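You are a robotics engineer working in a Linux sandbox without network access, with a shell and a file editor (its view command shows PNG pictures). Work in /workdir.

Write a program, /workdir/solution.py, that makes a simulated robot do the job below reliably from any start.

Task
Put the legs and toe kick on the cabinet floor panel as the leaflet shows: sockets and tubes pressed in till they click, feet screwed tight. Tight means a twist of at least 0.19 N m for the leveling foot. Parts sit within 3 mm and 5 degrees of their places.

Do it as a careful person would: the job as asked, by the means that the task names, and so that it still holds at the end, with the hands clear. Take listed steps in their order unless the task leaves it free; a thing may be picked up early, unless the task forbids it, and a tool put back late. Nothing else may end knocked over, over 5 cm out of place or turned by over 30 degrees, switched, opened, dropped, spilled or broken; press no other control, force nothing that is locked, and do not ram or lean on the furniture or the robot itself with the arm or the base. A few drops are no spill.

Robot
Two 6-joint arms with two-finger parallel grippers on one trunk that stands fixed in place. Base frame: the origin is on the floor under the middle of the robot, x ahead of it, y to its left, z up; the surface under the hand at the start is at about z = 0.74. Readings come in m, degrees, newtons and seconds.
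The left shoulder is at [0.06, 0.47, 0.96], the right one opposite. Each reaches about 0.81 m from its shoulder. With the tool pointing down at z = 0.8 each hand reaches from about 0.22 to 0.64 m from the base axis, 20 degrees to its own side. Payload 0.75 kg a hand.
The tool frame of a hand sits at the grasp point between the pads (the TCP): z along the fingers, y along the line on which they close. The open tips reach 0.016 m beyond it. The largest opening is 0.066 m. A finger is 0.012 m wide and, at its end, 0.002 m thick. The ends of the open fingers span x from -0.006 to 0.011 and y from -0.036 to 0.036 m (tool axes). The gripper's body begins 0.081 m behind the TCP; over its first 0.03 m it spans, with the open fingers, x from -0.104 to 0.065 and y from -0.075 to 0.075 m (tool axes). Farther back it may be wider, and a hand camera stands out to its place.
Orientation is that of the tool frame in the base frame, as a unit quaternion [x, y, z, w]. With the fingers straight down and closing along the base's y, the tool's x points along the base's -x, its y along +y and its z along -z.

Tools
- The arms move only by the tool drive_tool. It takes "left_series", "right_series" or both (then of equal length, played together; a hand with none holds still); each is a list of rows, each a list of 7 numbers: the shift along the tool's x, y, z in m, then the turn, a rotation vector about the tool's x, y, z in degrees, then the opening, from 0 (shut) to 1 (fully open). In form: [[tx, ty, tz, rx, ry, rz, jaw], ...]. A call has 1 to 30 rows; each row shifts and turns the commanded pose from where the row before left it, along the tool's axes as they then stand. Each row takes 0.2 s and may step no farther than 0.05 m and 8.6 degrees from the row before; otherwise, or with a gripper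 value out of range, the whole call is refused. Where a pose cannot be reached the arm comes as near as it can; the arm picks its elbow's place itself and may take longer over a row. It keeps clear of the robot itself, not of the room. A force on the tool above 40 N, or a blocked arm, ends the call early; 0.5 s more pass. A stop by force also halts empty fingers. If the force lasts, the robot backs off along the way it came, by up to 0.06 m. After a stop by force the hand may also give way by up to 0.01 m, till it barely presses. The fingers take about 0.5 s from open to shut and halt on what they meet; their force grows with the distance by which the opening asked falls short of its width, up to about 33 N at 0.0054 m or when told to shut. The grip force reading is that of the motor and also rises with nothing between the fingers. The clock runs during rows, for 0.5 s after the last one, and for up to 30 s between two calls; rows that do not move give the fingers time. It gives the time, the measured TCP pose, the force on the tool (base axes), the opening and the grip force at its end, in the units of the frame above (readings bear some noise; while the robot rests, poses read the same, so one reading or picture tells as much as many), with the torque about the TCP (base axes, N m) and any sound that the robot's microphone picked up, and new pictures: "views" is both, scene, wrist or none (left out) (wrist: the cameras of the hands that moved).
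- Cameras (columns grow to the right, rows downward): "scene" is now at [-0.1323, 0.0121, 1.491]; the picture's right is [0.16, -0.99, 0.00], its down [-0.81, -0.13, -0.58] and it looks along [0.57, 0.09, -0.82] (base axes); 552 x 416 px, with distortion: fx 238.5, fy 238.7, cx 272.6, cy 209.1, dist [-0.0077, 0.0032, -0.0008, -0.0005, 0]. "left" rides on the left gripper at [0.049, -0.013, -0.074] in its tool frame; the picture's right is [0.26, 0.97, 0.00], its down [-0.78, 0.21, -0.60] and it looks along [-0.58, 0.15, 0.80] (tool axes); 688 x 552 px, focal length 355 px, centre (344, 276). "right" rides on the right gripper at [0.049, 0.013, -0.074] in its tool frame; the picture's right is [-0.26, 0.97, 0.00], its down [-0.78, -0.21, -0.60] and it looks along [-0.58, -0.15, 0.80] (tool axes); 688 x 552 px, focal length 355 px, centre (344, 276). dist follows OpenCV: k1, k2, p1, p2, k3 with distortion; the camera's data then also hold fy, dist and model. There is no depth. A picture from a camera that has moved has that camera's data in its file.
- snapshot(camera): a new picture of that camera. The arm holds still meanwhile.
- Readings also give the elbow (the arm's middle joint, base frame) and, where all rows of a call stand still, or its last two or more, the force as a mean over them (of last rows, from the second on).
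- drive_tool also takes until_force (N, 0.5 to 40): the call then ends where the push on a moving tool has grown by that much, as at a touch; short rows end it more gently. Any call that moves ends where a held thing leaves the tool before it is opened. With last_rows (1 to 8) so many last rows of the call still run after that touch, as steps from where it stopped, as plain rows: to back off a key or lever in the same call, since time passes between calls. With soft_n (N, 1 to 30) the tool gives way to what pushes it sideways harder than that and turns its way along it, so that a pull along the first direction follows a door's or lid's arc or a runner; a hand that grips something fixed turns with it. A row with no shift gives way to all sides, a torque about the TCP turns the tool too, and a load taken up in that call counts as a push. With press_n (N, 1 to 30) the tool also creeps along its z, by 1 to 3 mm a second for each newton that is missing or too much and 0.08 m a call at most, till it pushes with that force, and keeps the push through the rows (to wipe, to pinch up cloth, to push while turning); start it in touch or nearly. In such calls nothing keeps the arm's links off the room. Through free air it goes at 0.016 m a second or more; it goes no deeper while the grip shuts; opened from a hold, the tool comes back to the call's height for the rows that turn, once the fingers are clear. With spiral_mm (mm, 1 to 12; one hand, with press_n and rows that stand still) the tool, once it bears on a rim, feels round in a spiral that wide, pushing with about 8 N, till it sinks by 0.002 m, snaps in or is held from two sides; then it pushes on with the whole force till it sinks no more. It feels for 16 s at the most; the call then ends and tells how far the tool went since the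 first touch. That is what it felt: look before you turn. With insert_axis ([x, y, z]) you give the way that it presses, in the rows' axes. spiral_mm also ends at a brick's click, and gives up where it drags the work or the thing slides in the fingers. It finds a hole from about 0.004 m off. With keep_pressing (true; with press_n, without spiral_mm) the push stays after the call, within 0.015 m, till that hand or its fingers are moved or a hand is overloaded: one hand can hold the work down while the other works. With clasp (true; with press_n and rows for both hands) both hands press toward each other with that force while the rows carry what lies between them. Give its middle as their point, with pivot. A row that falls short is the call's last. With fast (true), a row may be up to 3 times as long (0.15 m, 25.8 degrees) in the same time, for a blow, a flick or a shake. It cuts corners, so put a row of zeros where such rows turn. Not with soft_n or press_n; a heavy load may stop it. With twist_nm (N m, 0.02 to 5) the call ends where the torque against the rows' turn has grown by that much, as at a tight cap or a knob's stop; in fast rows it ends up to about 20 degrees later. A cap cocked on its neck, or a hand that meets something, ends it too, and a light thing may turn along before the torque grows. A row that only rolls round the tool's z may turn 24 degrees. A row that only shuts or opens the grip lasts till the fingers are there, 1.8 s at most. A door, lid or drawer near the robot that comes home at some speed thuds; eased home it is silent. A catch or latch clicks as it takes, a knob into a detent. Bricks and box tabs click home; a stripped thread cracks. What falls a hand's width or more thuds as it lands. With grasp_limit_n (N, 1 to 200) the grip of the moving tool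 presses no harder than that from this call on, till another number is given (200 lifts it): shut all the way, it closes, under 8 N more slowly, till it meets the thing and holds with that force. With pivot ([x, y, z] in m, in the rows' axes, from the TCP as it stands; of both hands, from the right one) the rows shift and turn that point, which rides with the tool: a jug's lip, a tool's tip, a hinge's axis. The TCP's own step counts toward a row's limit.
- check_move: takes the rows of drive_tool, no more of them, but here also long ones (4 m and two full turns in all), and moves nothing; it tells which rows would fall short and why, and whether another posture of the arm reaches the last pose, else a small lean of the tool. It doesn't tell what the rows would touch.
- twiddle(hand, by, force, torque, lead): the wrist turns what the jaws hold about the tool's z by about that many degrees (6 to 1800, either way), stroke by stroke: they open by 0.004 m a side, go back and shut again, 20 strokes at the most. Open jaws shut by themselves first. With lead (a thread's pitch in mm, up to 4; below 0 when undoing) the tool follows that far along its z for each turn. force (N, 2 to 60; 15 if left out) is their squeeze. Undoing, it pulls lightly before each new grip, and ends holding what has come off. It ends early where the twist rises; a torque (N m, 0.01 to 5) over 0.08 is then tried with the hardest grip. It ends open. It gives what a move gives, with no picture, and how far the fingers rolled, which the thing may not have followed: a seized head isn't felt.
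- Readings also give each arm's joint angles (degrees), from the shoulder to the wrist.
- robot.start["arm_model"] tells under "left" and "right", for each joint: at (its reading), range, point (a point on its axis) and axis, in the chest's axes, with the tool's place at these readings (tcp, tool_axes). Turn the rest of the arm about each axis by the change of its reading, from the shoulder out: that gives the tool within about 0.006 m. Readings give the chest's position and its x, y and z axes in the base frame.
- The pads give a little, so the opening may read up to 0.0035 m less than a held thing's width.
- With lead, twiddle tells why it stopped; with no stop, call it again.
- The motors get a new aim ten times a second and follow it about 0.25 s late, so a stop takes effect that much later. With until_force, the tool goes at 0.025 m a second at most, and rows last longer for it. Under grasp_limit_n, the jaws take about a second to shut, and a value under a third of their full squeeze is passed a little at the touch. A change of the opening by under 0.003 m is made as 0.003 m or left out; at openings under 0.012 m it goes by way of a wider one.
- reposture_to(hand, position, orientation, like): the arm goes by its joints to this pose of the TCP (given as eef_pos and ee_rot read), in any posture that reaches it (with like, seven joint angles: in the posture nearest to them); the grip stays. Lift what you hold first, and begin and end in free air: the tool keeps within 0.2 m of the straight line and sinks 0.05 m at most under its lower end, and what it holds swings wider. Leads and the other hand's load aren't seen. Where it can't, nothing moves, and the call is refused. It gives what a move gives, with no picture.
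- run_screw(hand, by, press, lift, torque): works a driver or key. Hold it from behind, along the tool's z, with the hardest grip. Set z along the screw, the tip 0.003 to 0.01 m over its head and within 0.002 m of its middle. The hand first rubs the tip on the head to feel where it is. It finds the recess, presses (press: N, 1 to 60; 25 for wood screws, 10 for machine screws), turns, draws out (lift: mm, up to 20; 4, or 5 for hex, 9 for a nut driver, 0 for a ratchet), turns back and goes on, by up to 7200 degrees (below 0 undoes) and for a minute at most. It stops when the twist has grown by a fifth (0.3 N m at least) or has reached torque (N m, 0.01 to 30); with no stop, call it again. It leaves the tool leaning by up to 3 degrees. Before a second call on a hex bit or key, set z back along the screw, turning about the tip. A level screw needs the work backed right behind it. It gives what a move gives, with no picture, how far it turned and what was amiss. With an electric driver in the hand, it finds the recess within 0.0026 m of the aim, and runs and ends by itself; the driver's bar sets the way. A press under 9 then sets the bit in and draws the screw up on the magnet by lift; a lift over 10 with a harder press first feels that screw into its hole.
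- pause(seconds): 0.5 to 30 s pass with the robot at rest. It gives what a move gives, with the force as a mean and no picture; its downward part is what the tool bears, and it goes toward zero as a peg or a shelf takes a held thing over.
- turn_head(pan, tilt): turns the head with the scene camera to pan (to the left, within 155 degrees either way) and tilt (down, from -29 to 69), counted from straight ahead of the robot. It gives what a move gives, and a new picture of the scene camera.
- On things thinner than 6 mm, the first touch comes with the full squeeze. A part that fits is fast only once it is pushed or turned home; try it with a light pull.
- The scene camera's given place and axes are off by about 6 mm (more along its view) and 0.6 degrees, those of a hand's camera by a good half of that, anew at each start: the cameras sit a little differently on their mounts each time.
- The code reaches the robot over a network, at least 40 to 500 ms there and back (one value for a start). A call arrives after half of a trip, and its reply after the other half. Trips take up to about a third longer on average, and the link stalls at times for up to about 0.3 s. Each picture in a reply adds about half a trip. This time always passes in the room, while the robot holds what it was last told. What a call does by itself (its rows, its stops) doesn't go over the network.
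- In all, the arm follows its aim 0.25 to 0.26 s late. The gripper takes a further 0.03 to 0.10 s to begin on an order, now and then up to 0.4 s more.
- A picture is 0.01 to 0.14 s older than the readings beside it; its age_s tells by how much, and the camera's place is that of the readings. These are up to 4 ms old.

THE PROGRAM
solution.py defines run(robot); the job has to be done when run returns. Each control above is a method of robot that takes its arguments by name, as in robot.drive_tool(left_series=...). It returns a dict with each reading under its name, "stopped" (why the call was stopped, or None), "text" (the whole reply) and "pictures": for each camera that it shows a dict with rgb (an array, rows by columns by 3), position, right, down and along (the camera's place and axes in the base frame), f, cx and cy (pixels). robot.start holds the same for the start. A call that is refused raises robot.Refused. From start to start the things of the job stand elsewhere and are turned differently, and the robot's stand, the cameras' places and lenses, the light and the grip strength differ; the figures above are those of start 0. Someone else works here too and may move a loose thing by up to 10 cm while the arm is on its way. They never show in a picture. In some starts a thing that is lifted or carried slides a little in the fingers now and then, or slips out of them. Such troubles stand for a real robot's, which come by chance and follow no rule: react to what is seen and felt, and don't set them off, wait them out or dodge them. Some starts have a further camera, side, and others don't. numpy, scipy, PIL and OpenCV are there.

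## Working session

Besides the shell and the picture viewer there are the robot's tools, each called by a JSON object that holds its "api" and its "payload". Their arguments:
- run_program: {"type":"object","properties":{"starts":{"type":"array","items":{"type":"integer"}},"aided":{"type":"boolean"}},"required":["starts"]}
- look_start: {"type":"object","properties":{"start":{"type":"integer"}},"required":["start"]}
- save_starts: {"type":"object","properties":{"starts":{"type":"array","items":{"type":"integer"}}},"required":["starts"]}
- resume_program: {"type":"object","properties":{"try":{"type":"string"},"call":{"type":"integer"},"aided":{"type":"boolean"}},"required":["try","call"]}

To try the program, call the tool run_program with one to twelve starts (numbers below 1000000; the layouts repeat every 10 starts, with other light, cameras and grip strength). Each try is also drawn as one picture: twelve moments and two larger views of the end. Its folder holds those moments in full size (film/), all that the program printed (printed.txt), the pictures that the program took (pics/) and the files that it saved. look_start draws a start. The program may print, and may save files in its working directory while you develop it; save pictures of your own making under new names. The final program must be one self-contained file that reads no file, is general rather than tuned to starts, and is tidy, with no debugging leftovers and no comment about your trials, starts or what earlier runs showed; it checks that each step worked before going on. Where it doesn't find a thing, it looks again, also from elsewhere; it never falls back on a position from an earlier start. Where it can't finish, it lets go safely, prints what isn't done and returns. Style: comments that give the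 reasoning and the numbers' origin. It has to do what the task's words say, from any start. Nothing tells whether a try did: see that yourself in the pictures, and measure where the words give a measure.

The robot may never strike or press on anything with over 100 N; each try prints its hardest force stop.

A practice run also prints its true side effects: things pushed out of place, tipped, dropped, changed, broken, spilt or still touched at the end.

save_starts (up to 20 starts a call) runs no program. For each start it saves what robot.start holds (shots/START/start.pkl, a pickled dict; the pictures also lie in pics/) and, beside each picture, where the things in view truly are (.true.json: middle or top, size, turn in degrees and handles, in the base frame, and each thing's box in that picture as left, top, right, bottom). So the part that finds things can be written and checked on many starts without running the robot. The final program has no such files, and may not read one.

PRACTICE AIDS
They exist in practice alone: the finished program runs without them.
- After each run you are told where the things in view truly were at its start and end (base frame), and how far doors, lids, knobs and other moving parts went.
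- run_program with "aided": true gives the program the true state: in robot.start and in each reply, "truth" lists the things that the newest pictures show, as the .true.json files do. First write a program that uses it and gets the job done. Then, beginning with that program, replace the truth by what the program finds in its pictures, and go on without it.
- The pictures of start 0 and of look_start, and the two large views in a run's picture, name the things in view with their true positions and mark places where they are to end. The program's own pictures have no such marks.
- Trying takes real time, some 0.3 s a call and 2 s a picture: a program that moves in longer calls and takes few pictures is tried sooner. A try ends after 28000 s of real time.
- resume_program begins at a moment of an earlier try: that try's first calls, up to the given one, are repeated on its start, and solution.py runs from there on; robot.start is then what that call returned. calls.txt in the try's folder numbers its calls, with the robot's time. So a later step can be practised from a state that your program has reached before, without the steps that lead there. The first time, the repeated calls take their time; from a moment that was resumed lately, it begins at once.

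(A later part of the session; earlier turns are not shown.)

```bash
cd /workdir && cat src/30_vision.py src/40_arm.py
```

```text
# ---------------------------------------------------------------------------
# Seeing: shapes are fitted to the edges in a picture
# ---------------------------------------------------------------------------

GAMMA = 2.2


class View:
    """A picture with the pose of its camera. `hidden` marks the fingers."""

    def __init__(self, picture, pose):
        # Lenses blur the light, not the coded values: edges lie true in the former.
        self.light = cv2.GaussianBlur((picture["rgb"].astype(np.float32) / 255) ** GAMMA, (0, 0), 0.6)
        self.rgb = 255 * self.light ** (1 / GAMMA)
        self.pose = pose
        self.focal = np.array([picture["f"], picture.get("fy", picture["f"])])
        self.centre = np.array([picture["cx"], picture["cy"]]) - 0.5
        self.lens = picture.get("dist")
        self.hidden = np.zeros(self.rgb.shape[:2], bool)
        self.blurred = lru_cache(lambda blur: cv2.GaussianBlur(self.rgb, (0, 0), blur))

    @property
    def eye(self):
        return self.pose[:3, 3]

    def project(self, points):
        """Pixels of points; those behind or far beside the camera land outside."""
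        local = (points - self.eye) @ self.pose[:3, :3]
        xy = local[..., :2] / np.maximum(local[..., 2:], 1e-4)
        if self.lens is not None:
            k1, k2, p1, p2, k3 = self.lens
            x, y = np.clip(xy[..., 0], -2, 2), np.clip(xy[..., 1], -2, 2)
            r = x * x + y * y
            xy = xy * (1 + r * (k1 + r * (k2 + r * k3)))[..., None] + np.stack(
                [2 * p1 * x * y + p2 * (r + 2 * x * x), p1 * (r + 2 * y * y) + 2 * p2 * x * y], -1)
        return xy * self.focal + self.centre

    def shows(self, pixels, border=4):
        height, width = self.hidden.shape
        inside = np.all((pixels > border) & (pixels < [width - 1 - border, height - 1 - border]), -1)
        return inside & ~lookup(self.hidden, pixels)


def lookup(image, pixels):
    u = np.clip(pixels[..., 0] + 0.5, 0, image.shape[1] - 1).astype(int)
    v = np.clip(pixels[..., 1] + 0.5, 0, image.shape[0] - 1).astype(int)
    return image[v, u]


def cast(eye, rays, things):
    """What unit rays meet first: distance, colour and index of the thing (-1: the table)."""
    depth = np.full(len(rays), np.inf)
    colour, owner = np.tile(np.array(WOOD, float), (len(rays), 1)), np.full(len(rays), -1)
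    for index, thing in enumerate(things):
        near = np.nonzero(norm(np.cross(rays, thing.middle - eye)) < thing.kind.radius)[0]
        if not len(near):
            continue
        R = thing.pose[:3, :3]
        local_eye, local_rays = (eye - thing.pose[:3, 3]) @ R, rays[near] @ R
        for solid in thing.kind.solids:
            t, normal, paint = solid.hit(local_eye, local_rays)
            first = t < depth[near]
            # The light comes from above: walls are about 0.6 times as bright as tops.
            shade = 0.6 + 0.4 * np.maximum(normal[first] @ R[2], -0.3)
            depth[near[first]], colour[near[first]], owner[near[first]] = t[first], paint[first] * shade[:, None], index
    return depth, colour, owner


@dataclass
class Edges:
    """Points on the edges that a view should show."""
    points: np.ndarray
    normals: np.ndarray     # across the edge, in the picture
    change: np.ndarray      # of the colour along the normal

    @property
    def trust(self):
        """Faint edges, as between two black faces, come and go with the light."""
        return np.clip(norm(self.change) / 130, 0, 1) ** 1.5


def expected_edges(view, things, others=(), spacing=3.0):
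    """The visible edges of `things`, about `spacing` pixels apart."""
    pieces = []
    for thing in things:
        eye = apply(inv(thing.pose), view.eye[None])[0]
        step = spacing * norm(thing.middle - view.eye) / view.focal[0]
        pieces += [(apply(thing.pose, points), along @ thing.pose[:3, :3].T)
                   for solid in thing.kind.solids for points, along in solid.edges(eye, step)]
    points, along = map(np.concatenate, zip(*pieces))
    keep = view.shows(view.project(points))
    points, along = points[keep], along[keep]
    rays, reach = unit(points - view.eye), norm(points - view.eye)
    across = unit(np.cross(rays, along)) * 0.8 / view.focal[0]
    depth, colour, _ = cast(view.eye, unit(np.concatenate([rays, rays + across, rays - across])), [*things, *others])
    depth, colour = depth.reshape(3, -1), colour.reshape(3, -1, 3)
    pixels = view.project(points)
    tangents = unit(view.project(points + 1e-4 * along) - pixels)
    normals = tangents[:, ::-1] * [1, -1]
    normals *= np.sign(np.sum(normals * (view.project(points + across * reach[:, None]) - pixels), 1))[:, None]
    change = colour[1] - colour[2]
    keep = (depth[0] > reach - 0.0004) & (norm(change) > 20) & (norm(np.cross(rays, along)) > 0.25)
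    # A block's hidden and seen edges may coincide in the picture: keep one of them.
    keep[keep] &= np.isin(np.arange(keep.sum()), np.unique(np.round(pixels[keep]), axis=0, return_index=True)[1])
    return Edges(points[keep], normals[keep], change[keep])


def find_edges(view, edges, scale):
    """For each point, how far along its normal the picture has such an edge (NaN: none)."""
    if not len(edges.points):
        return np.zeros(0)
    offsets = span(2 * scale + 2, 0.5)
    pixels = view.project(edges.points)[:, None] + offsets[:, None] * edges.normals[:, None]
    sideways = edges.normals[:, None, ::-1] * [1, -1]
    light = sum(cv2.remap(view.light, (pixels + k * sideways).astype(np.float32), None, cv2.INTER_LINEAR,
                          borderMode=cv2.BORDER_REPLICATE) for k in (-1.2, 0, 1.2)) / 3

    def rise(profile):
        """Over 2 pixels, as a share of the expected change."""
        level = np.einsum("nsc,nc->ns", profile, edges.change) / norm(edges.change)[:, None] ** 2
        return level[:, 4:] - level[:, :-4]

    steep, strength, offsets = rise(light), rise(255 * light ** (1 / GAMMA))[:, 1:-1], offsets[3:-3]
    left, mid, right = steep[:, :-2], steep[:, 1:-1], steep[:, 2:]
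    peak = (mid > left) & (mid >= right) & (strength > 0.1) & ~lookup(view.hidden, pixels[:, 3:-3])
    merit = peak * np.minimum(strength, 0.6) * np.exp(-0.5 * (offsets / scale) ** 2)
    best = np.arange(len(merit)), merit.argmax(1)
    fine = 0.25 * (left[best] - right[best]) / np.minimum(left[best] - 2 * mid[best] + right[best], -1e-12)
    return np.where(merit[best] > 0, offsets[best[1]] + fine, np.nan)


@dataclass
class Fit:
    move: np.ndarray        # takes the things to where they are seen
    found: float            # edge points that the pictures confirm, weighed by their trust
    sought: float
    spread: np.ndarray      # standard errors, along and about the frame's axes

    @property
    def share(self):
        return self.found / max(self.sought, 1)

    @property
    def merit(self):
        return self.found - 0.7 * (self.sought - self.found)


def fit(views, things, others, frame, sigma, scales=(4, 2, 1.2), start=np.eye(4)):
    """Move `things` as one body so that their edges meet those in the views.

    `sigma` tells how far they may be off along and about the axes of `frame`;
    `scales` are the search widths of the rounds, in pixels."""
    sigma = np.asarray(sigma, float)
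    step = to_step(inv(frame) @ start @ frame)
    for scale in scales:
        here = frame @ from_step(step)
        moved = [thing.moved(here @ inv(frame)) for thing in things]
        slopes, gaps, trusts = [], [], []
        for view in views:
            edges = expected_edges(view, moved, others)
            pixels = view.project(edges.points)
            pull = np.stack([np.sum((view.project(edges.points + 1e-5 * axis) - pixels) * edges.normals, 1)
                             for axis in frame[:3, :3].T], 1) / 1e-5
            lever = (edges.points - here[:3, 3]) @ frame[:3, :3]
            slopes.append(np.hstack([pull, np.radians(np.cross(lever, pull))]))
            gaps.append(find_edges(view, edges, scale))
            trusts.append(edges.trust)
        gap, trust = np.concatenate(gaps), np.concatenate(trusts)
        seen = ~np.isnan(gap)
        J, gap = np.concatenate(slopes)[seen] * sigma, gap[seen]
        change = np.zeros(6)
        for width in np.array([2, 1, 0.6, 0.4, 0.4]) * scale:
            # Neighbouring points err together, so each counts as good to a pixel only.
            weight = trust[seen] * (1 + ((gap - J @ change) / width) ** 2) ** -2 / max(1, scale / 2) ** 2
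            information = J.T @ (J * weight[:, None]) + np.eye(6)
            change = np.linalg.solve(information, J.T @ (gap * weight) - step / sigma)
        step = step + change * sigma
    return Fit(frame @ from_step(step) @ inv(frame), trust[seen] @ (np.abs(gap - J @ change) < scale * 0.8), trust.sum(),
               np.sqrt(np.diag(inv(information))) * sigma)


def best_moves(view, things, others, moves, blur, count):
    """Those of many small moves that lay the things' edges best on the picture's, and how well."""
    edges = expected_edges(view, things, others, spacing=2 * blur)
    if not len(edges.points):
        return moves[:1], [0.0]
    smooth = view.blurred(blur)
    pixels = view.project(apply(moves, edges.points))
    step = blur * edges.normals
    rise = np.sum((lookup(smooth, pixels + step) - lookup(smooth, pixels - step)) * unit(edges.change), -1)
    merit = (np.clip(rise / norm(edges.change), -0.4, 0.4) - 0.12) * view.shows(pixels) @ edges.trust
    chosen = []
    for index in np.argsort(-merit)[:300]:
        if all(norm(pixels[index] - pixels[other]).mean() > 2 * blur for other in chosen):
            chosen.append(index)
        if len(chosen) == count:
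            break
    return moves[chosen], merit[chosen]


def search(views, things, others, frame, sigma, steps, blur=3.0, count=3):
    """Like fit, from the best of many steps of `frame` in the first view."""
    moves, _ = best_moves(views[0], things, others, frame @ from_step(steps) @ inv(frame), blur, count)
    return max((fit(views, things, others, frame, sigma, (2 * blur, blur, 2, 1.2), move) for move in moves),
               key=lambda result: result.merit)


# ---------------------------------------------------------------------------
# Moving an arm
# ---------------------------------------------------------------------------

OPEN = 0.066
TIP = 0.016             # the fingertips' reach beyond the TCP
PAD_X = 0.003           # the middle of the pads along the tool's x
# A finger's sections in the tool's frame, from pictures: z, least and most x, thickness (mm).
FINGER = np.array([(16, -1, 7, 2), (0, -6, 13, 7), (-30, -16, 23, 19), (-48, -21, 31, 22),
                   (-62, -21, 27, 25), (-81, -16, 20, 28)]) * MM

# The servos, fitted to their commands, readings and forces. Friction keeps a joint
# PLAY degrees short of its command, and LOADED_PLAY more at a full lever, where it
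# also sinks by SAG. It pushes with STIFFNESS N m for each degree that it is held back.
PLAY = np.array([0.17, 0.1, 0.22, 0.1, 0.08, 0.25])
LOADED_PLAY = np.array([0, 0.4, 0.2, 0, 0.05, 0])
SAG = np.array([0, 0.75, 0.45, 0.5, 0.55, 0])
STIFFNESS = np.array([1.0, 3.8, 3.7, 0.75, 1.4, 0.47])

# How well one picture of the panel fixes the camera (m, degrees).
SIGHTING_SPREAD = np.array([0.0004] * 3 + [0.07] * 3)


def finger_corners(gap, sections=FINGER):
    """Indexed by finger, section and corner."""
    return np.array([[[(x, side * (gap / 2 + y), z) for x in (low, high) for y in (0, thickness)]
                      for z, low, high, thickness in sections] for side in (-1, 1)])


class Link:
    """The robot, with its newest readings and what it has heard."""

    def __init__(self, robot):
        self.robot = robot
        self.readings = dict(robot.start)
        self.heard = ""

    def call(self, control, **arguments):
        reply = getattr(self.robot, control)(**arguments)
        self.readings.update(reply)
        self.heard += f" {reply.get('heard', '')}"
        return reply


class Arm(Kinematics):
    def __init__(self, side, link):
        super().__init__(side, link.readings)
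        self.link = link
        self.opening = OPEN
        self.load = None        # the held thing, posed in the tool's frame
        self.rebase(self.read_pose(link.readings))

    def rebase(self, aim):
        self.aim = aim              # the commanded pose, as the robot reckons it
        self.play = np.zeros(6)     # where each joint stands within its friction band
        self.checks = 0             # free moves that have confirmed the aim since

    def band(self, q):
        return PLAY + LOADED_PLAY * np.abs(self.levers(q))

    def confirm_aim(self):
        """After a stop or a press the robot's aim is known only roughly; in free air the readings tell it."""
        self.checks += 1
        q = self.q
        told = self.links(q - SAG * self.levers(q) + self.play)[2]
        self.aim = self.aim @ from_step(to_step(inv(self.aim) @ told) * max(1 / self.checks, 0.25))

    @property
    def here(self):
        return self.tool_at(self.link.readings)

    @property
    def q(self):
        q = self.solve(self.read_pose(self.link.readings))
        return q if np.isfinite(q).all() else self.read_joints(self.link.readings)

    @property
    def gap(self):
        return self.link.readings[self.side + "_finger_gap"]

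    @property
    def force(self):
        return np.array(self.link.readings[self.side + "_ft_force"])

    @property
    def holds(self):
        """The pads give, so the gap reads up to 3.5 mm under the load's width."""
        return self.load is not None and -0.006 < self.gap - self.load.kind.width < 0.003

    @property
    def held(self):
        return self.load.moved(self.here)

    def command(self, joints, rest=1, **options):
        """Play a series of commanded joint angles. Returns why it stopped early, or None."""
        aims = np.concatenate([[self.aim], self.links(np.reshape(joints, (-1, 6)))[2]])
        aims = np.concatenate([aims, np.repeat(aims[-1:], rest, 0)])
        commanded = self.solve(aims)
        for change, band in zip(np.nan_to_num(np.diff(commanded, axis=0)), np.nan_to_num(self.band(commanded[1:]))):
            self.play = np.clip(self.play + change, -band, band)
        rows = [[*map(float, step), self.opening / OPEN] for step in np.round(to_step(inv(aims[:-1]) @ aims[1:]), 7) + 0.0]
        for first in range(0, len(rows), 30):
            reply = self.link.call("drive_tool", **{self.side + "_series": rows[first:first + 30]}, **options)
            stopped = reply["stopped"] or next((reply[key] for key in reply if "out of reach" in key), None)
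            if stopped or "press_n" in options:
                self.rebase(self.read_pose(reply))
                return stopped
        self.aim = aims[-1]
        return None

    def _rows(self, corners, stride):
        """Straight lines in the joints' space, cut into rows of at most `stride` m and 8.3 degrees."""
        path = []
        for a, b in zip(corners[:-1], corners[1:]):
            rough = self.links(np.linspace(a, b, 21))[2]
            steps = to_step(inv(rough[:-1]) @ rough[1:])
            count = 20 * max(norm(steps[:, :3]).max() / stride, norm(steps[:, 3:]).max() / 8.3)
            path += list(np.linspace(a, b, int(count) + 2)[1:])

    def _commanded(self):
        joints = self.solve(self.aim)
        return joints if np.isfinite(joints).all() else self.q

    def move(self, waypoints, stride=0.04, exact=False, **options):
        """Bring the joints' readings through the waypoints, allowing for sag and friction.

        With `exact`, the present difference from the servo model is carried along."""
        corners = np.array([self.q, *waypoints])
        start = self._commanded()
        offset = (start - self.q + SAG * self.levers(self.q) - self.play) * exact
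        commands, play = [start], self.play
        for a, b in zip(corners[:-1], corners[1:]):
            # A joint is left alone if its move would shift the tool by under 0.4 mm.
            play = np.where(np.abs(b - a) > [0.04, 0.04, 0.06, 0.15, 0.1, 0.3], np.sign(b - a) * self.band(b), play)
            # The friction band is crossed first, so that all joints set off together.
            commands += [q + offset - SAG * self.levers(q) + play for q in (a, b)[len(commands) > 1 or not exact:]]
        return self.command(self._rows(np.array(commands), stride), **options)

    def follow(self, poses, stride=0.012, **options):
        """Take the tool through poses that begin where it is."""
        path = self.joints(poses)
        if not np.all(self.slack(path) > -8):
            return "out of reach"
        return self.move(path[1:] - path[0] + self.q, stride, **options)

    def slide(self, T, stride=0.012, **options):
        """Move the tool in a straight line to T."""
        here = self.here
        step = to_step(inv(here) @ T)
        shares = np.linspace(0, 1, int(max(norm(step[:3]) / 0.03, norm(step[3:]) / 10)) + 2)
        return self.follow(here @ from_step(shares[:, None] * step), stride, **options)

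    def roll(self, degrees, **options):
        """Turn the last joint alone; such rows may be 24 degrees long."""
        count = int(abs(degrees) / 23.5) + 1
        return self.command(np.linspace(0, 1, count + 1)[1:, None] * [0, 0, 0, 0, 0, degrees] + self._commanded(), **options)

    def settle(self, T, tolerance=0.0008, tries=3):
        """Slide to T, and correct until the readings agree."""
        for _ in range(tries):
            stopped = self.slide(T, exact=True)
            miss = to_step(inv(T) @ self.here)
            if stopped or (norm(miss[:3]) < tolerance and norm(miss[3:]) < 0.6):
                return stopped
        return None

    def push(self, forces, rest=2):
        """Lean on what the tool touches with a force (base axes), or with a series of them.

        Sending the tool straight on would push sideways as well, because the
        arm is stiffer in some directions than in others."""
        q = self.q
        bends = np.atleast_2d(forces) @ self.jacobian(q)[:3] / STIFFNESS
        targets = q - SAG * self.levers(q) + bends + np.clip(bends, -self.band(q), self.band(q))
        return self.command([*self._rows(np.array([self._commanded(), targets[0]]), 0.006), *targets[1:]], rest=rest)

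    def grip(self, opening, rest=2, **options):
        self.opening = min(opening, OPEN)
        return self.command([], rest=rest, **options)

    def look(self):
        picture = self.link.call("snapshot", camera=self.side)["pictures"][self.side]
        view = View(picture, self.here @ self.camera())
        hidden = view.hidden.astype(np.uint8)
        for finger in view.project(apply(self.here, finger_corners(self.gap)[:, :-1])):
            for pair in zip(finger[:-1], finger[1:]):
                cv2.fillConvexPoly(hidden, cv2.convexHull(np.concatenate(pair).clip(-9999, 9999).astype(np.int32)), 1)
        view.hidden = cv2.dilate(hidden, np.ones((9, 9))) > 0
        return view

    def calibrate(self, sightings):
        """Fit the errors to pairs of a reply and the camera's true pose."""
        q = np.array([self.read_joints(reply) for reply, _ in sightings])
        fine = at(np.array([self.read_pose(reply) for reply, _ in sightings])) @ inv(at(self.links(q)[2]))
        truth = inv(np.array([pose for _, pose in sightings]))

        def residuals(x):
            self.errors = x * self.SPREAD
            misses = to_step(truth @ fine @ self.tool(q) @ self.camera()) / SIGHTING_SPREAD
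            return np.concatenate([misses.ravel() / np.sqrt(1 + (misses.ravel() / 4) ** 2) ** 0.5, x])

        x = least_squares(residuals, self.errors / self.SPREAD, method="lm").x
        return np.abs(residuals(x)[:-21]).reshape(-1, 6).max(1)
```

```bash
cd /workdir && cat src/50_world.py src/60_find.py
```

```text
# ---------------------------------------------------------------------------
# What stands where, and ways between the things
# ---------------------------------------------------------------------------

AMPLE = 0.016           # more room than this is as good as any


class Trouble(Exception):
    """A step did not go as planned."""


@lru_cache
def hand_points(gap):
    """Points on a hand (tool's frame), and the room that each needs."""
    z = np.array([16, 11, 5, -2, -10, -20, -30, -40, -50, -65]) * MM
    sections = np.stack([np.interp(-z, -FINGER[:, 0], column) for column in FINGER.T], 1)
    corners = finger_corners(gap, sections)
    fingers = np.concatenate([corners, (corners[:, :, :2] + corners[:, :, 2:]) / 2], 2).reshape(-1, 3)
    rail = grid([-22, 0, 22], span(75, 25), [-81, -111])
    camera = grid([42, 63], [-25, 0, 25], [-72, -98])
    bracket = grid([-102, -78, -52], [-27, 0, 27], [-83, -108, -133])
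    body = np.concatenate([rail, camera, bracket]) * MM
    wrist = np.outer([-0.135, -0.165, -0.2], UP)
    return (np.concatenate([fingers, body, wrist]),
            np.concatenate([0.001 + 0.05 * (TIP - fingers[:, 2]), [0.008] * len(body), [0.055] * len(wrist)]))


def clearance(points, radii, things):
    """The least room between each set of balls and the things, up to AMPLE."""
    flat, radii = points.reshape(-1, 3), np.broadcast_to(radii, points.shape[:-1]).ravel()
    room = np.full(len(flat), AMPLE)
    lows, highs = np.ascontiguousarray(flat.T) - (radii + AMPLE), np.ascontiguousarray(flat.T) + (radii + AMPLE)
    least, most = lows.min(1), highs.max(1)
    for thing in things:
        corners = apply(thing.pose, thing.kind.corners)
        low, high = corners.min(0), corners.max(0)
        if np.all(least < high) and np.all(most > low):
            near = np.nonzero(np.all((lows < high[:, None]) & (highs > low[:, None]), 0))[0]
            local = apply(inv(thing.pose), flat[near])
            for solid in thing.kind.bulk:
                room[near] = np.minimum(room[near], solid.distance(local) - radii[near])
    return room.reshape(points.shape[:-1]).min(-1)


def hand_room(T, gap, things):
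    """The least spare room round a hand at each of the poses T."""
    points, needs = hand_points(round(gap, 3))
    return clearance(apply(T, points), needs, things)


def table_room(T, gap):
    points, needs = hand_points(round(gap, 3))
    return (T[..., 2, :3] @ points.T - needs).min(-1) + T[..., 2, 3] - TABLE_Z


# An arm as the other one has to see it, in the frames of its tool and elbow.
HAND_BULK = Kind("hand", [Block((-104, 65), (-75, 75), (-240, -70), BLACK), Block((-21, 31), (-55, 55), (-70, 16), BLACK)])
FOREARM_BULK = Kind("forearm", [Ring(110, (-50, 300), BLACK)])


class World:
    def __init__(self, arms):
        self.arms = arms
        self.panel = None
        self.fitted = []        # parts in their places, posed in the panel's frame
        self.loose = []
        self.obstacles = []     # anything else that stands on the table
        self.top = None         # the cells of the map that are table top
        self.table = None       # those where a part can safely be set down

    @property
    def assembly(self):
        return [self.panel] + [part.moved(self.panel.pose) for part in self.fitted]

    def inset(self, points):
        """How far points lie inside the panel's edge, seen from above."""
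        return np.min((0.13, 0.19) - np.abs((points - self.panel.pose[:3, 3]) @ self.panel.pose[:3, :2]), -1)

    def lying(self, kind):
        return [thing for thing in self.loose if thing.kind is kind]

    def known(self, *but):
        return self.assembly + [thing for thing in self.loose if thing not in but]

    def things(self, *but):
        return self.known(*but) + self.obstacles + [STAND]

    def room(self, arm, q):
        """The least spare room round the arm and its load in each of the postures q."""
        things, T = self.things(), arm.tool(q)
        for other in self.arms:
            if other is not arm:
                things += [Thing(HAND_BULK, other.here), Thing(FOREARM_BULK, other.links(other.q)[0])]
                things += [other.held] if other.load else []
        elbow, wrist, _ = arm.links(q)
        forearm = np.linspace(elbow[..., :3, 3], wrist[..., :3, 3], 7, axis=-2)
        gap = arm.load.kind.width if arm.load else arm.opening
        rooms = [hand_room(T, gap, things), table_room(T, gap), clearance(forearm, 0.045, things)]
        if arm.load:
            points = apply(T @ arm.load.pose, arm.load.kind.outline)
            rooms += [clearance(points, 0, things), points[..., 2].min(-1) - TABLE_Z]
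        return np.min(rooms, 0)

    def path(self, arm, goal):
        """Waypoints to the posture `goal`: the lowest arch that clears everything."""
        def raised(q, lift):
            T = arm.links(q)[2]
            inward = unit((arm.shoulder - T[:3, 3]) * [1, 1, 0])
            options = arm.solve(shift(*(lift * UP + np.outer([0, 0.1, 0.25, 0.5, 0.8], lift * inward)).T) @ T)
            return next((option for option in options if arm.slack(option) > min(arm.slack(q), 3) - 1), q)

        lifts = sorted(grid(*[[0, 0.03, 0.06, 0.1, 0.15, 0.22]] * 2), key=lambda pair: pair.sum() + pair.max())
        ends = self.room(arm, np.array([arm.q, goal]))
        for first, last in lifts:
            corners = [arm.q] + [raised(q, lift) for q, lift in ((arm.q, first), (goal, last)) if lift] + [goal]
            path = arm._rows(np.array(corners), 0.012)
            # The arm cuts corners by about a centimetre; only the ends may be tighter.
            way = np.cumsum(norm(np.diff(arm.links(np.array([arm.q, *path]))[2][:, :3, 3], axis=0)))
            wanted = np.minimum(0.015, np.minimum(ends[0] + 0.15 * way, ends[1] + 0.15 * (way[-1] - way)) - 0.002)
            if np.all(self.room(arm, path) > wanted):
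                return corners[1:]
        return None


# ---------------------------------------------------------------------------
# Finding things: colour tells where to look, edges tell what is there
# ---------------------------------------------------------------------------

# The table seen from above, and the part of it that a hand can get to.
CELL = 0.004
MAP = grid(np.arange(300) * CELL + 0.1, span(1.2, CELL), [TABLE_Z]).reshape(300, -1, 3)
IN_REACH = np.hypot(MAP[..., 0] - 0.06, np.abs(MAP[..., 1]) - 0.47) < 0.82
AHEAD = IN_REACH & (MAP[..., 0] > 0.25) & (np.abs(MAP[..., 1]) < 0.6)
PART_HEIGHT = 0.018     # of a loose part's middle, roughly


def from_above(view, height):
    """The colour that the view has over each cell of the map at this height; NaN where it has none."""
    pixels = view.project(MAP + height * UP)
    return np.where(view.shows(pixels)[..., None], lookup(view.rgb, pixels), np.nan)


def tints(colours, table):
    """Masks of the cells that are plain wood, not wood at all, and white.

    Colours count relative to the table's, which cancels the light and the camera's cast."""
    sample = colours[table & ~np.isnan(colours[..., 0])]
    red, green, blue = np.moveaxis(colours / (np.median(sample, 0) if len(sample) else np.nan), -1, 0)
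    # For the same red, grey has about 1.6 times the blue of this wood, and orange 0.6 times the green.
    grey, orange = blue > 1.22 * red, green < 0.8 * red
    return ~grey & ~orange & (red > 0.7), grey | orange | (red < 0.4), grey & (blue > 1.3)


def disc(radius):
    return (np.hypot(*np.meshgrid(span(radius, CELL), span(radius, CELL))) <= radius).astype(np.uint8)


def grown(mask, radius):
    """Wider by this radius, or narrower if it is below zero."""
    return (cv2.dilate if radius > 0 else cv2.erode)(mask.astype(np.uint8), disc(abs(radius))) > 0


def patches(mask, least):
    """The connected patches of more than `least` square metres, without their holes, largest first."""
    labels, _ = ndimage.label(ndimage.binary_fill_holes(mask))
    areas = np.bincount(labels[labels > 0], minlength=1) * CELL ** 2
    return [labels == label for label in np.argsort(-areas) if areas[label] > least]


def hull(mask):
    corners = cv2.convexHull(np.argwhere(mask)[:, ::-1].astype(np.int32))
    return cv2.fillConvexPoly(np.zeros(mask.shape, np.uint8), corners, 1) > 0


def rectangle(patch):
    """The least rectangle round a patch: a frame with y along its length, and its width and length."""
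    centre, size, yaw = cv2.minAreaRect(MAP[patch][:, :2].astype(np.float32))
    return shift(*centre, TABLE_Z) @ turn("z", yaw + 90 * (size[0] > size[1])), np.sort(size)


def steps(half, step, yaws=(0,)):
    """Level shifts and turns, as steps of a frame."""
    x, y, yaw = grid(span(half, step), span(half, step), yaws).T
    return np.stack([x, y, 0 * x, 0 * x, 0 * x, yaw], 1)


def level(pose, z):
    return shift(*pose[:2, 3], z) @ turn("z", heading(pose[:3, 0]))


def find_panel(view, fitted):
    """The panel's pose as the view has it, or None. Its label and holes tell front from back."""
    for patch in patches(tints(from_above(view, PANEL_Z - TABLE_Z), AHEAD)[2], 0.04):
        frame, size = rectangle(patch)
        if norm(size - (0.26, 0.38)) < 0.05:
            poses = level(frame, PANEL_Z) @ turn("z", np.array([0, 180]))
            fits = [search([view], [Thing(PANEL, pose), *(part.moved(pose) for part in fitted)], [], pose,
                           [0.02, 0.02, 0.006, 0.6, 0.6, 3], steps(0.02, 0.004, span(4, 2)), blur=1.5) for pose in poses]
            best = np.argmax([result.merit for result in fits])
            trace("panel", [(round(f.merit), round(f.share, 2)) for f in fits])
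            if fits[best].share > 0.5:
                return fits[best].move @ poses[best]
    return None


def find_room(view, world):
    """The table top, and a fence of posts at the foot of whatever tall white thing stands on it: the leaflet."""
    wood, _, white = tints(from_above(view, 0), AHEAD)
    panel = world.inset(MAP) > -0.04
    # Gaps of a part's size are bridged; narrow wood, such as the table's legs, is left out.
    core = patches(grown(grown(wood & IN_REACH | panel, 0.032), -0.1), 0)[0]
    world.top = grown(hull(grown(core, 0.08) & wood), -0.012)
    world.obstacles = []
    for patch in patches(white & ~panel, 0.02):
        world.top &= ~grown(hull(patch), 0.028)
        rays = (MAP[patch] - view.eye)[:, :2]
        sectors = np.round(heading(rays) / 2)
        feet = [min(rays[sectors == sector], key=norm) for sector in np.unique(sectors)]
        posts = [Ring(80, (0, 300), WHITE, centre=(view.eye[:2] + foot + 0.04 * unit(foot)) / MM) for foot in feet]
        world.obstacles.append(Thing(Kind("leaflet", posts), shift(z=TABLE_Z)))


def find_board(view, world):
    """The board, standing on its edge, or None. Its pockets tell which way it faces."""
    _, foreign, white = tints(from_above(view, 0.05), world.top)
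    # The board's face covers a strip that is wider than any other part.
    strips = grown(grown(ndimage.binary_fill_holes(grown(foreign & ~white & grown(world.top, 0.04), CELL)), -0.028), 0.024)
    for patch in patches(strips, 0.012):
        frame, size = rectangle(patch)
        if size[0] < 0.17 and 0.3 < size[1] < 0.55:
            poses = frame @ turn("z", np.array([0, 180]))
            fits = [search([view], [Thing(BOARD, pose)], world.assembly, pose, [0.03, 0.03, 0.002, 0.3, 0.3, 6],
                           steps(0.06, 0.005, span(9, 1.5)), blur=1.5) for pose in poses]
            best = np.argmax([result.merit for result in fits])
            trace("board", [(round(f.merit), round(f.share, 2)) for f in fits])
            if fits[best].share > 0.6 and fits[best].found > 35:
                return Thing(BOARD, level(fits[best].move @ poses[best], TABLE_Z))
    return None


def oddities(view, world, things):
    """The cells at which the view shows something else than bare table or panel, though none of `things` is there."""
    colours = from_above(view, PART_HEIGHT)
    cells = world.top & ~np.isnan(colours[..., 0])
    _, expected, owner = cast(view.eye, unit(MAP[cells] + PART_HEIGHT * UP - view.eye), things)
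    table, panel = np.zeros((2, *cells.shape), bool)
    table[cells], panel[cells] = owner < 0, norm(expected - WHITE) < 5
    # Known things and the picture's blur reach a little beyond their outlines.
    table, panel = (mask & ~grown(cells & ~mask, 0.008) for mask in (table, panel))
    odd = table & tints(colours, table)[1]
    if panel.any():
        odd |= panel & (colours[..., 2] < 0.8 * np.median(colours[panel, 2]))
    return odd


def spots(odd, least=0.16):
    """The middles of patches that cover this share of a part-sized disc."""
    cover = cv2.filter2D(odd.astype(np.float32), -1, disc(0.024) / disc(0.024).sum())
    cover = cv2.GaussianBlur(cover, (0, 0), 2)
    return list(MAP[(cover > least) & (cover >= cv2.dilate(cover, disc(0.028)))] + PART_HEIGHT * UP)


def identify(view, world, spot, kinds):
    """The part that lies at a spot, or None."""
    frame, known = shift(*spot[:2], PANEL_Z if world.inset(spot) > 0 else TABLE_Z), world.known()
    moves = frame @ from_step(steps(0.03, 0.002)) @ inv(frame)
    guesses = []
    for kind in kinds:
        for lie in kind.lies():
            part = Thing(kind, frame @ lie)
            (move,), (merit,) = best_moves(view, [part], known, moves, 3.0, 1)
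            guesses.append((merit, part.moved(move)))
    fits = [(fit([view], [part], known, shift(*part.middle), [0.005, 0.005, 0.002, 0.5, 0.5, 10], (6, 4, 2, 1.2)), part)
            for _, part in sorted(guesses, key=lambda guess: -guess[0])[:5]]
    seen, part = max(fits, key=lambda pair: pair[0].merit)
    trace("identify", part.kind.name, view, part, seen)
    if seen.share < 0.5 or seen.found < 20:
        return None
    part = part.settled(seen.move, view.eye)
    if part.kind is TUBE:
        check_ends(view, part, known)
    return part


def check_ends(view, tube, others):
    """Weigh what the view tells of a tube's ends. Tells whether they had to be swapped."""
    tube.evidence += open_end_evidence(view, tube, others)
    trace("ends", round(tube.evidence, 1))
    swapped = tube.evidence < 0
    if swapped:
        tube.pose = tube.pose @ shift(z=2 * TUBE.middle[2]) @ turn("x", 180)
    tube.evidence = min(abs(tube.evidence), 2.5)
    return swapped


def open_end_evidence(view, tube, others):
    """Over 1 if the view shows a tube's open end where its pose has it, under -1 if at the other end."""
    def brightness(points):
        """The logarithm of the light at points on the tube; NaN where they are hidden."""
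        points = apply(tube.pose, points.reshape(-1, 3))
        pixels = view.project(points)
        free = cast(view.eye, unit(points - view.eye), others)[0] > norm(points - view.eye)
        light = ndimage.map_coordinates(view.light.mean(2), pixels.T[::-1], order=1, mode="nearest")
        return np.where(view.shows(pixels) & free, np.log(light + 1e-3), np.nan)

    def circles(radii, heights, angles):
        r, z, a = grid(radii, heights, np.radians(angles)).T
        return np.stack([r * np.cos(a), r * np.sin(a), z], 1) * MM

    eye = apply(inv(tube.pose), view.eye[None])[0]
    evidence = 0.0
    # Seen end on, a bore has under a quarter of the rim's light; a closed end is even.
    for height, sign in ((85, 1), (0, -1)):
        if sign * unit(eye - height * MM * UP)[2] > 0.35:
            bore, rim = (brightness(circles(radii, [height], range(0, 360, 15))) for radii in ([3, 6, 9], [14]))
            if np.isfinite(bore).mean() > 0.8 and np.isfinite(rim).mean() > 0.5:
                evidence += sign * np.clip((np.nanmedian(rim) - np.nanpercentile(bore, 25) - 0.7) / 0.25, -2, 3)
    # Seen from the side, a fine seam runs round it 24 mm from the open end.
    heights = np.arange(10, 75, 0.25)
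    flank = brightness(circles([15.8], heights, heading(eye) + span(50, 4))).reshape(len(heights), -1)
    lines = ndimage.gaussian_filter1d(flank, 1.5, axis=0) - ndimage.gaussian_filter1d(flank, 4, axis=0)
    counts = np.isfinite(lines).sum(1)
    profile = np.abs(np.nansum(lines, 1)) / np.sqrt(np.maximum(counts, 1))
    if (counts > 5).mean() > 0.25:
        here, there = (profile[np.abs(heights - height) < 3].max() / np.percentile(profile[counts > 5], 75) for height in (61, 24))
        evidence += np.clip((max(here, 3) - max(there, 3)) / 2, -3, 3)
    return evidence
```

```bash
cd /workdir && cat src/70_plan.py src/75_rig.py
```

```text
# ---------------------------------------------------------------------------
# Choosing grasps, and stopovers where one grasp won't do
# ---------------------------------------------------------------------------

AZIMUTHS = np.arange(0, 360, 15)
BACK_OFF = 0.06         # a hand looks at a part from this far before it takes it
STOPOVER = 4.0          # the cost of setting a part down and taking it again


def grasp(azimuth, lean, height, lead):
    """The tool in a part's frame. The pads straddle its axis, at `height` and `lead` behind the tips."""
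    return turn("z", azimuth) @ shift(z=height) @ turn("y", lean) @ DOWN @ shift(x=-PAD_X, z=lead - TIP)


@lru_cache
def grasps(kind):
    """All grasps of a kind and their costs: the first index is the azimuth, the second the style."""
    lean, height, lead, cost = np.array([(lean, *hold) for lean in span(170, 10) for hold in kind.holds]).T
    poses = grasp(AZIMUTHS[:, None], lean, height * MM, lead * MM)
    clear = hand_room(poses, kind.width + 0.006, [Thing(kind, np.eye(4))]) > -0.001
    return poses, np.where(clear, cost, np.inf)


def effort(arm, T):
    """The cost of working at the poses T: low with the fingers down and the joints far from their ends."""
    q = arm.joints(T)
    slack = arm.slack(q)
    cost = ((angle(T[..., :3, 2], -UP) / 35) ** 2 + np.maximum(20 - slack, 0) ** 2 / 100
            + (q[..., 3] / 90) ** 2 + (q[..., 5] / 200) ** 2)
    return np.where(slack > 0, cost, np.inf)


def access(T, width, things):
    """The cost of getting the fingers to the poses T between the things, and the opening for it.

    They pass 8 mm from the part on each side, or 4 mm where it is crowded."""
    way = T @ shift(z=-np.linspace(0, BACK_OFF, 3))[:, None]
    openings = np.minimum(width + np.array([0.016, 0.008]), OPEN)
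    room = np.array([hand_room(way, opening, things).min(0) for opening in openings])
    costs = np.where(room > 0, np.maximum(0.008 - room, 0) / 0.004, np.inf) + [[0], [1.5]]
    return costs.min(0), openings[costs.argmin(0)]


def possible(kind, pose):
    """The costs of the grasps in which the hand stays above the table."""
    poses, costs = grasps(kind)
    T = pose @ poses
    return np.where((T[..., 2, 2] < 0) & (table_room(T, kind.width) > 0), costs, np.inf)


def rate(arm, kind, pose, rise, things):
    """The cost of each grasp of a part at `pose`, if it also has to be held `rise` higher."""
    T, costs = pose @ grasps(kind)[0], possible(kind, pose)
    live = np.isfinite(costs)
    reached = arm.slack(arm.joints(np.array([shift(z=rise) @ T[live], T[live] @ shift(z=-BACK_OFF)]))).min(0) > 0
    costs[live] += np.where(reached, effort(arm, T[live]), np.inf)
    live = np.isfinite(costs)
    if live.any():
        costs[live] += access(T[live], kind.width, things)[0]
    return costs


@dataclass
class Carry:
    """One arm takes a part with one grasp to one place."""
    cost: float
    arm: Arm
    part: Thing
    hold: np.ndarray        # the tool in the part's frame
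    place: np.ndarray
    final: bool
    cant: float = 0.0       # by which the closing fingers tip the board toward the robot


def free_spots(world, things, count=30):
    """Level places on the table or the panel that are clear of everything, spread over the middle."""
    points = world.table.copy()
    inset = world.inset(points)
    points[:, 2] = np.where(inset > 0, PANEL_Z, TABLE_Z)
    points = points[(np.abs(inset) > 0.055) & (clearance(points[:, None] + 0.015 * UP, 0.062, things[1:]) > 0)]
    spots = []
    # Both arms reach best near the robot's middle line.
    for point in points[np.argsort(norm(points[:, :2] - [0.3, world.panel.middle[1] / 3]))]:
        if len(spots) < count and all(norm(point - spot) > 0.035 for spot in spots):
            spots.append(point)
    return np.array(spots)


def stopovers(world, kind, things):
    """Poses in which a part could be set down, and for each arm the least effort of each style of grasp there."""
    spots = shift(*free_spots(world, things).T)
    places, efforts = [], {arm: [] for arm in world.arms}
    for lean in kind.rests:
        for yaw in range(0, 360, 45) if lean % 180 else [0]:
            lie = turn("z", yaw) @ kind.rest(turn("y", lean))
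            places += list(spots @ lie)
            allowed = possible(kind, shift(z=TABLE_Z) @ lie)
            live = np.isfinite(allowed)
            for arm in world.arms:
                costs = np.repeat(allowed[None], len(spots), 0)
                costs[:, live] += effort(arm, shift(z=0.02) @ spots[:, None] @ lie @ grasps(kind)[0][live])
                efforts[arm] += list(costs.min(1))
    return places, np.array(list(efforts.values()))


def plan_carry(world, parts, goal, rise, later=()):
    """The first carry of the cheapest way to bring one of `parts` to the pose `goal`, or None.

    Where things are to come `later`, it ends at a stopover that they will not block."""
    arms, kind, things = world.arms, parts[0].kind, world.things() + list(later)
    holds = grasps(kind)[0]
    take = {(arm, part): rate(arm, kind, part.pose, 0.02, world.things(part)) for arm in arms for part in parts}
    # Fitting is the harder half of a carry, so its effort counts twice.
    give = {arm: 2 * rate(arm, kind, goal, rise, world.things(*parts)) for arm in arms}
    best = Carry(np.inf, None, None, None, None, True)
    for (arm, part), costs in take.items():
        for spin in range(0, 360, kind.symmetry or 15):
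            total = costs + np.roll(give[arm], -spin // 15, 0)
            if total.min() < best.cost and not later:
                best = Carry(total.min(), arm, part, holds.reshape(-1, 4, 4)[total.argmin()],
                             goal @ turn("z", spin), True)
    if best.cost < STOPOVER + 2:
        return best

    # The cheapest route over one or two stopovers, where a part may be turned about its
    # axis at will. Checking for room is slow, so only the route in the lead is checked.
    places, stay = stopovers(world, kind, things)
    sources = list(take)
    first = np.array([take[source].min(0) for source in sources])
    movers = [arms.index(arm) for arm, _ in sources]
    last = np.array([give[arm].min(0) for arm in arms])[:, None]
    checked = {}
    while True:
        direct = (stay + last).min(2)
        relay = stay + (stay + direct.min(0)[:, None]).min(1, keepdims=True) + STOPOVER
        onward = np.minimum(direct, relay.min(2))
        totals = first[:, None] + stay[movers] + onward.min(0)[:, None] + STOPOVER
        source, index, style = np.unravel_index(totals.argmin(), totals.shape)
        if totals.min() >= best.cost:
            return best if best.arm else None
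        taker = onward[:, index].argmin()
        route = [(movers[source], index), (taker, index)]
        if onward[taker, index] < direct[taker, index]:
            second = (stay[taker, :, relay[taker, index].argmin()] + direct.min(0)).argmin()
            route += [(taker, second), (direct[:, second].argmin(), second)]
        stop = next((stop for stop in route if stop not in checked), None)
        if stop is None:
            break
        checked[stop] = rate(arms[stop[0]], kind, places[stop[1]], 0.03, things)
        stay[stop] = checked[stop].min(0)
    arm, part = sources[source]
    before, after = take[arm, part][:, style].argmin(), checked[route[0]][:, style].argmin()
    return Carry(totals.min(), arm, part, holds[before, style],
                 places[index] @ turn("z", AZIMUTHS[after] - AZIMUTHS[before]), False)


def tipped(cant):
    """The board's turn about its top edge, in its own frame."""
    return shift(z=0.08) @ turn("y", cant) @ shift(z=-0.08)


def plan_board(world, board, goal=None):
    """The cheapest carry of the board to the pose `goal`, or else to a free place; None if there is none.

    The board stands beyond the reach of upright fingers in most cases. They then
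    straddle it aslant, and as they shut, it swings into line with them."""
    holds, things = grasps(BOARD)[0], world.things(board)
    best = Carry(np.inf, None, None, None, None, goal is not None)
    for arm in world.arms:
        cants = span(35, 5)
        take = np.array([rate(arm, BOARD, board.pose @ tipped(cant), 0.03, things) + (cant / 15) ** 2 for cant in cants])
        for costs, cant in zip(take, cants):
            live, pose = np.isfinite(costs), board.pose @ tipped(cant)
            if live.any():
                swings = cant == 0 or clearance(apply(pose, BOARD.outline), 0, things) > 0.005
                costs[live] += np.where(swings & (hand_room(pose @ holds[live], OPEN, [board]) > 0.002), 0, np.inf)
        if np.isinf(take).all():
            continue
        for place, cost in [(goal, 0)] if best.final else board_places(world, arm, board):
            total = take + 2 * rate(arm, BOARD, place, 0.12, things) + cost
            index = np.unravel_index(total.argmin(), total.shape)
            if total[index] < best.cost:
                best = Carry(total[index], arm, board, holds[index[1:]], place, best.final, cants[index[0]])
    return best if best.arm else None


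def board_places(world, arm, board=None, count=24):
    """Free places on the table for the board, with costs that grow as it comes near other things."""
    points = MAP[::8, ::8][grown(world.top, -0.03)[::8, ::8]]
    places = (shift(*points.T)[:, None] @ turn("z", np.arange(0, 180, 15))).reshape(-1, 4, 4)
    line = apply(places, grid([0], span(0.19, 0.038), [0]))
    cells = np.round((line - MAP[0, 0])[..., [1, 0]] / CELL)
    places, line = (each[lookup(grown(world.top, -0.03), cells).all(1)] for each in (places, line))
    others = np.concatenate([apply(thing.pose, thing.kind.outline)[::4, :2] for thing in world.things(board)[:-1]])
    room = np.minimum(cKDTree(others).query(line[..., :2])[0], -world.inset(line)).min(1)
    reach = norm((places[:, :3, 3] - arm.shoulder)[:, :2])
    costs = np.where(room > 0.04, 0.5 / np.minimum(room, 0.15) + (np.abs(reach - 0.42) / 0.12) ** 4, np.inf)
    return [(places[index] @ turn("z", yaw), costs[index]) for index in np.argsort(costs)[:count // 2]
            for yaw in (0, 180) if np.isfinite(costs[index])]


def resting_place(world, arm):
    """Where the held part could be set down as it sits in the fingers, or None."""
    kind, things = arm.load.kind, world.things()
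    if kind is BOARD:
        places = np.array([place for place, _ in board_places(world, arm)])
    else:
        lies = np.array([turn("z", yaw) @ kind.rest(turn("y", lean)) @ turn("z", spin) for lean in kind.rests
                         for yaw in AZIMUTHS for spin in (AZIMUTHS if lean % 180 and not kind.symmetry else [0])])
        places = (shift(*free_spots(world, things).T)[:, None] @ lies).reshape(-1, 4, 4)
    T = places @ inv(arm.load.pose)
    costs = np.where(table_room(T, kind.width) > 0, effort(arm, shift(z=0.03) @ T), np.inf)
    return next((places[index] for index in np.argsort(costs)[:200]
                 if np.isfinite(costs[index] + access(T[index, None], kind.width, things)[0][0])), None)


def screw_stroke(world, arm, foot):
    """The longest run of poses in which the hand can turn a foot clockwise, and the hand's lean.

    Upright fingers need only the last joint; a leg too far for that is circled with a leaning hand."""
    best = np.zeros((0, 4, 4)), 0
    for lean in (0, 15, -15, 25, -25, 32, -32):
        # Deep in the fingers and on the tool's axis, the disc is turned without being pushed aside.
        T = at(foot) @ grasp(np.arange(360, -360, -7.5), lean, 0.027, 0.016) @ shift(x=0.001 if lean else PAD_X)
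        q = arm.joints(T)
        good = (arm.slack(q) > 8) & (arm.slack(arm.joints(T @ shift(z=-0.04))) > 3) & (hand_room(T, OPEN, world.things()) > 0)
        good[1:] &= np.abs(np.diff(q, axis=0)).max(1) < 25
        labels, count = ndimage.label(good)
        if count:
            run = T[labels == np.bincount(labels[good]).argmax()]
            spare = max(len(run) - (19 if lean else 33), 0)
            run = run[spare // 2:len(run) - (spare + 1) // 2]
            if len(run) > len(best[0]) + 2:
                best = run, lean
    return best


# ---------------------------------------------------------------------------
# Getting about and looking round
# ---------------------------------------------------------------------------

KIT = {SOCKET: 4, TUBE: 4, CLIP: 2, FOOT: 4}


def viewpoints(world, arm, target, distances, azimuths=range(0, 360, 20), elevations=range(35, 90, 10)):
    """Postures in which the hand's camera has the target just above the fingers, with the hand
    over the tallest part. Returns them with their cameras' distances and elevations."""
    azimuth, elevation, roll, distance = grid(azimuths, elevations, range(0, 360, 30), distances).T
    camera = (shift(*target) @ turn("z", azimuth) @ turn("y", 90 + elevation) @ shift(z=-distance)
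              @ turn("z", roll) @ turn("x", -14))
    T = camera @ inv(arm.camera())
    q = arm.joints(T)
    good = (arm.slack(q) > 5) & (table_room(T, OPEN) > 0.115) & (T[:, 2, 2] < -0.2)
    good[good] = world.room(arm, q[good]) > 0.015 if good.any() else False
    return q[good], distance[good], elevation[good]


def check(stopped):
    if stopped:
        raise Trouble(stopped)


class Rig:
    def __init__(self, robot):
        self.link = Link(robot)
        self.arms = [Arm(side, self.link) for side in ("left", "right")]
        self.world = World(self.arms)
        self.head = None        # the head camera's pose, corrected by the panel

    @staticmethod
    def parking(arm):
        """Folded, high, and swung outward so that the head sees the whole table."""
        return np.array([55 * np.sign(arm.shoulder[1]), -25, 105, 0, 90, 0])

    def park(self, arm):
        if np.abs(arm.q - self.parking(arm)).max() > 5:
            self.travel(arm, self.parking(arm), alone=False)

    def travel(self, arm, q, alone=True):
        """Unless it holds something, the other arm gets out of the way first."""
        for other in self.arms:
            if alone and other is not arm and not other.load:
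                self.park(other)
        way = self.world.path(arm, q) if arm.slack(q) > -3 else None
        if way is None:
            raise Trouble(f"the {arm.side} arm has no free way")
        check(arm.move(way))
        arm.confirm_aim()

    def get_bearings(self):
        """Find panel, table and board with the head, and then the arms' errors by the panel."""
        world = self.world
        for arm in self.arms:
            # Nothing is known yet, so each hand rises and draws back before it swings.
            q = self.parking(arm)
            check(arm.move([[arm.q[0], *q[1:]], q]))
        for pan, tilt in ((12, 50), (25, 55), (0, 45), (-20, 50)):
            picture = self.link.call("turn_head", pan=pan, tilt=tilt)["pictures"]["scene"]
            view = View(picture, camera_pose(picture))
            pose = find_panel(view, [])
            if pose is not None:
                world.panel = Thing(PANEL, level(pose, PANEL_Z))
                self.head = view.pose = world.panel.pose @ inv(pose) @ view.pose
                find_room(view, world)
                board = find_board(view, world)
                if board:
                    world.loose = [board]
                    break
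        else:
            raise Trouble("the panel and the board are not in sight")
        for arm in self.arms:
            self.calibrate(arm)

    def calibrate(self, arm):
        """Sight the panel in postures that differ as much as they can."""
        world, sightings = self.world, []
        postures, distances, _ = viewpoints(world, arm, world.panel.middle, (0.26, 0.32, 0.4, 0.48))
        merit = np.exp(-distances / 0.3 - (postures[:, 3] / 130) ** 2 - (postures[:, 5] / 300) ** 2)
        novelty = np.full(len(postures), 150.0)
        pans = grid([0], [0], [0], span(8, 1), span(8, 1), span(7.5, 2.5))
        for _ in range(14 if len(postures) else 0):
            q = postures[np.argmax(merit * novelty)]
            novelty = np.minimum(novelty, norm((postures - q) * [2, 1, 1, 1, 1, 0.6]))
            if world.path(arm, q) is None:
                continue
            self.travel(arm, q)
            view = arm.look()
            seen = search([view], [world.panel], world.loose, view.pose, [0.015] * 3 + [5] * 3, pans, 4, 4)
            trace("calib", arm.side, view, world.panel, seen, view.pose, q.round())
            if seen.share > 0.6:
                sightings.append((dict(self.link.readings), inv(seen.move) @ view.pose))
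                misses = arm.calibrate(sightings)
                trace("misses", misses.round(1), arm.errors[:6].round(1), arm.errors[15:18] * 1000)
                if len(sightings) == 6:
                    return
        if len(sightings) < 4:
            raise Trouble(f"the {arm.side} hand's camera does not see the panel well")

    def look_at(self, target, arm=None, **limits):
        """A near view of the target, or None: from this arm, or else the one that gets it most easily."""
        options = []
        for looker in [arm] if arm else self.arms:
            postures, distances, elevations = viewpoints(self.world, looker, target, (0.2, 0.26, 0.34), **limits)
            if len(postures):
                eyes = (looker.tool(postures) @ looker.camera())[:, :3, 3]
                sight_lines = np.linspace(eyes, target + 0.06 * unit(eyes - target), 30, axis=1)
                free = clearance(sight_lines, 0.012, self.world.known()) > 0
                costs = distances / 0.03 + np.abs(elevations - 55) / 15 + np.abs(postures - looker.q).max(1) / 50
                options += [(cost, looker, q) for cost, q in zip(costs[free], postures[free])]
        for _, looker, q in sorted(options, key=lambda option: option[0])[:8]:
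            if self.world.path(looker, q) is not None:
                self.travel(looker, q)
                return looker.look()
        return None

    def missing(self):
        """The kinds of which a part is neither fitted nor known to lie somewhere."""
        parts = self.world.fitted + self.world.loose + [arm.load for arm in self.arms if arm.load]
        return [kind for kind, count in KIT.items() if sum(part.kind is kind for part in parts) < count]

    def survey(self):
        """Bring the world up to date: the head shows where things are, a hand's camera what they are."""
        world = self.world
        for arm in self.arms:
            self.park(arm)
        view = View(self.link.call("snapshot", camera="scene")["pictures"]["scene"], self.head)
        self.forget_moved(view)
        clues = spots(oddities(view, world, world.known()), 0.3)
        # What the head can't see lies behind the board; after that the whole table is swept.
        behind = [point for board in world.lying(BOARD) for point in
                  apply(board.pose, grid([0.08 * np.sign(board.pose[0, 0])], [0, -0.13, 0.13], [PART_HEIGHT]))]
        sweep = MAP[::40, ::40][(world.top & IN_REACH)[::40, ::40]] + PART_HEIGHT * UP
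        for targets in (clues, behind, sweep):
            # One arm's side first, so that the arms take turns only once.
            for target in sorted(targets, key=lambda point: (point[1] < world.panel.middle[1], -world.inset(point))):
                if self.missing() and (targets is not clues or all(norm(target - part.middle) > 0.035 for part in world.loose)):
                    self.name_parts(self.look_at(target))

    def forget_moved(self, view):
        """Drop from the world what the head's view shows not to be there; find the panel and the board anew."""
        world = self.world
        pose = find_panel(view, world.fitted)
        if pose is not None and np.abs(to_step(inv(world.panel.pose) @ pose) * [1, 1, 0, 0, 0, 0.004]).max() > 0.005:
            world.panel.pose = level(pose, PANEL_Z)
        board = find_board(view, world)
        if board:
            world.loose = [thing for thing in world.loose if thing.kind is not BOARD] + [board]
        big = world.assembly + world.lying(BOARD)
        odd = oddities(view, world, big)
        for part in list(world.loose):
            cells = np.nonzero(norm(MAP[..., :2] - part.middle[:2]) < 0.016)
            in_sight = clearance(np.linspace(MAP[cells] + 0.03 * UP, view.eye, 200).reshape(-1, 3), 0, big) > 0
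            if part.kind is not BOARD and in_sight and odd[cells].mean() < 0.3:
                trace("forgotten", part.kind.name, part.middle)
                world.loose.remove(part)

    def name_parts(self, view):
        """Add the parts that this view shows near and whole."""
        world, tried = self.world, []
        while view and self.missing():
            near = [spot for spot in spots(oddities(view, world, world.known())) if norm(spot - view.eye) < 0.37
                    and all(norm(spot - other) > 0.03 for other in tried)
                    and view.shows(view.project(spot + grid([-0.035, 0.035], [-0.035, 0.035], [0]))).all()]
            if not near:
                break
            tried.append(min(near, key=lambda spot: norm(spot - view.eye)))
            part = identify(view, world, tried[-1], KIT)
            if part and part.kind in self.missing():
                world.loose.append(part)
```

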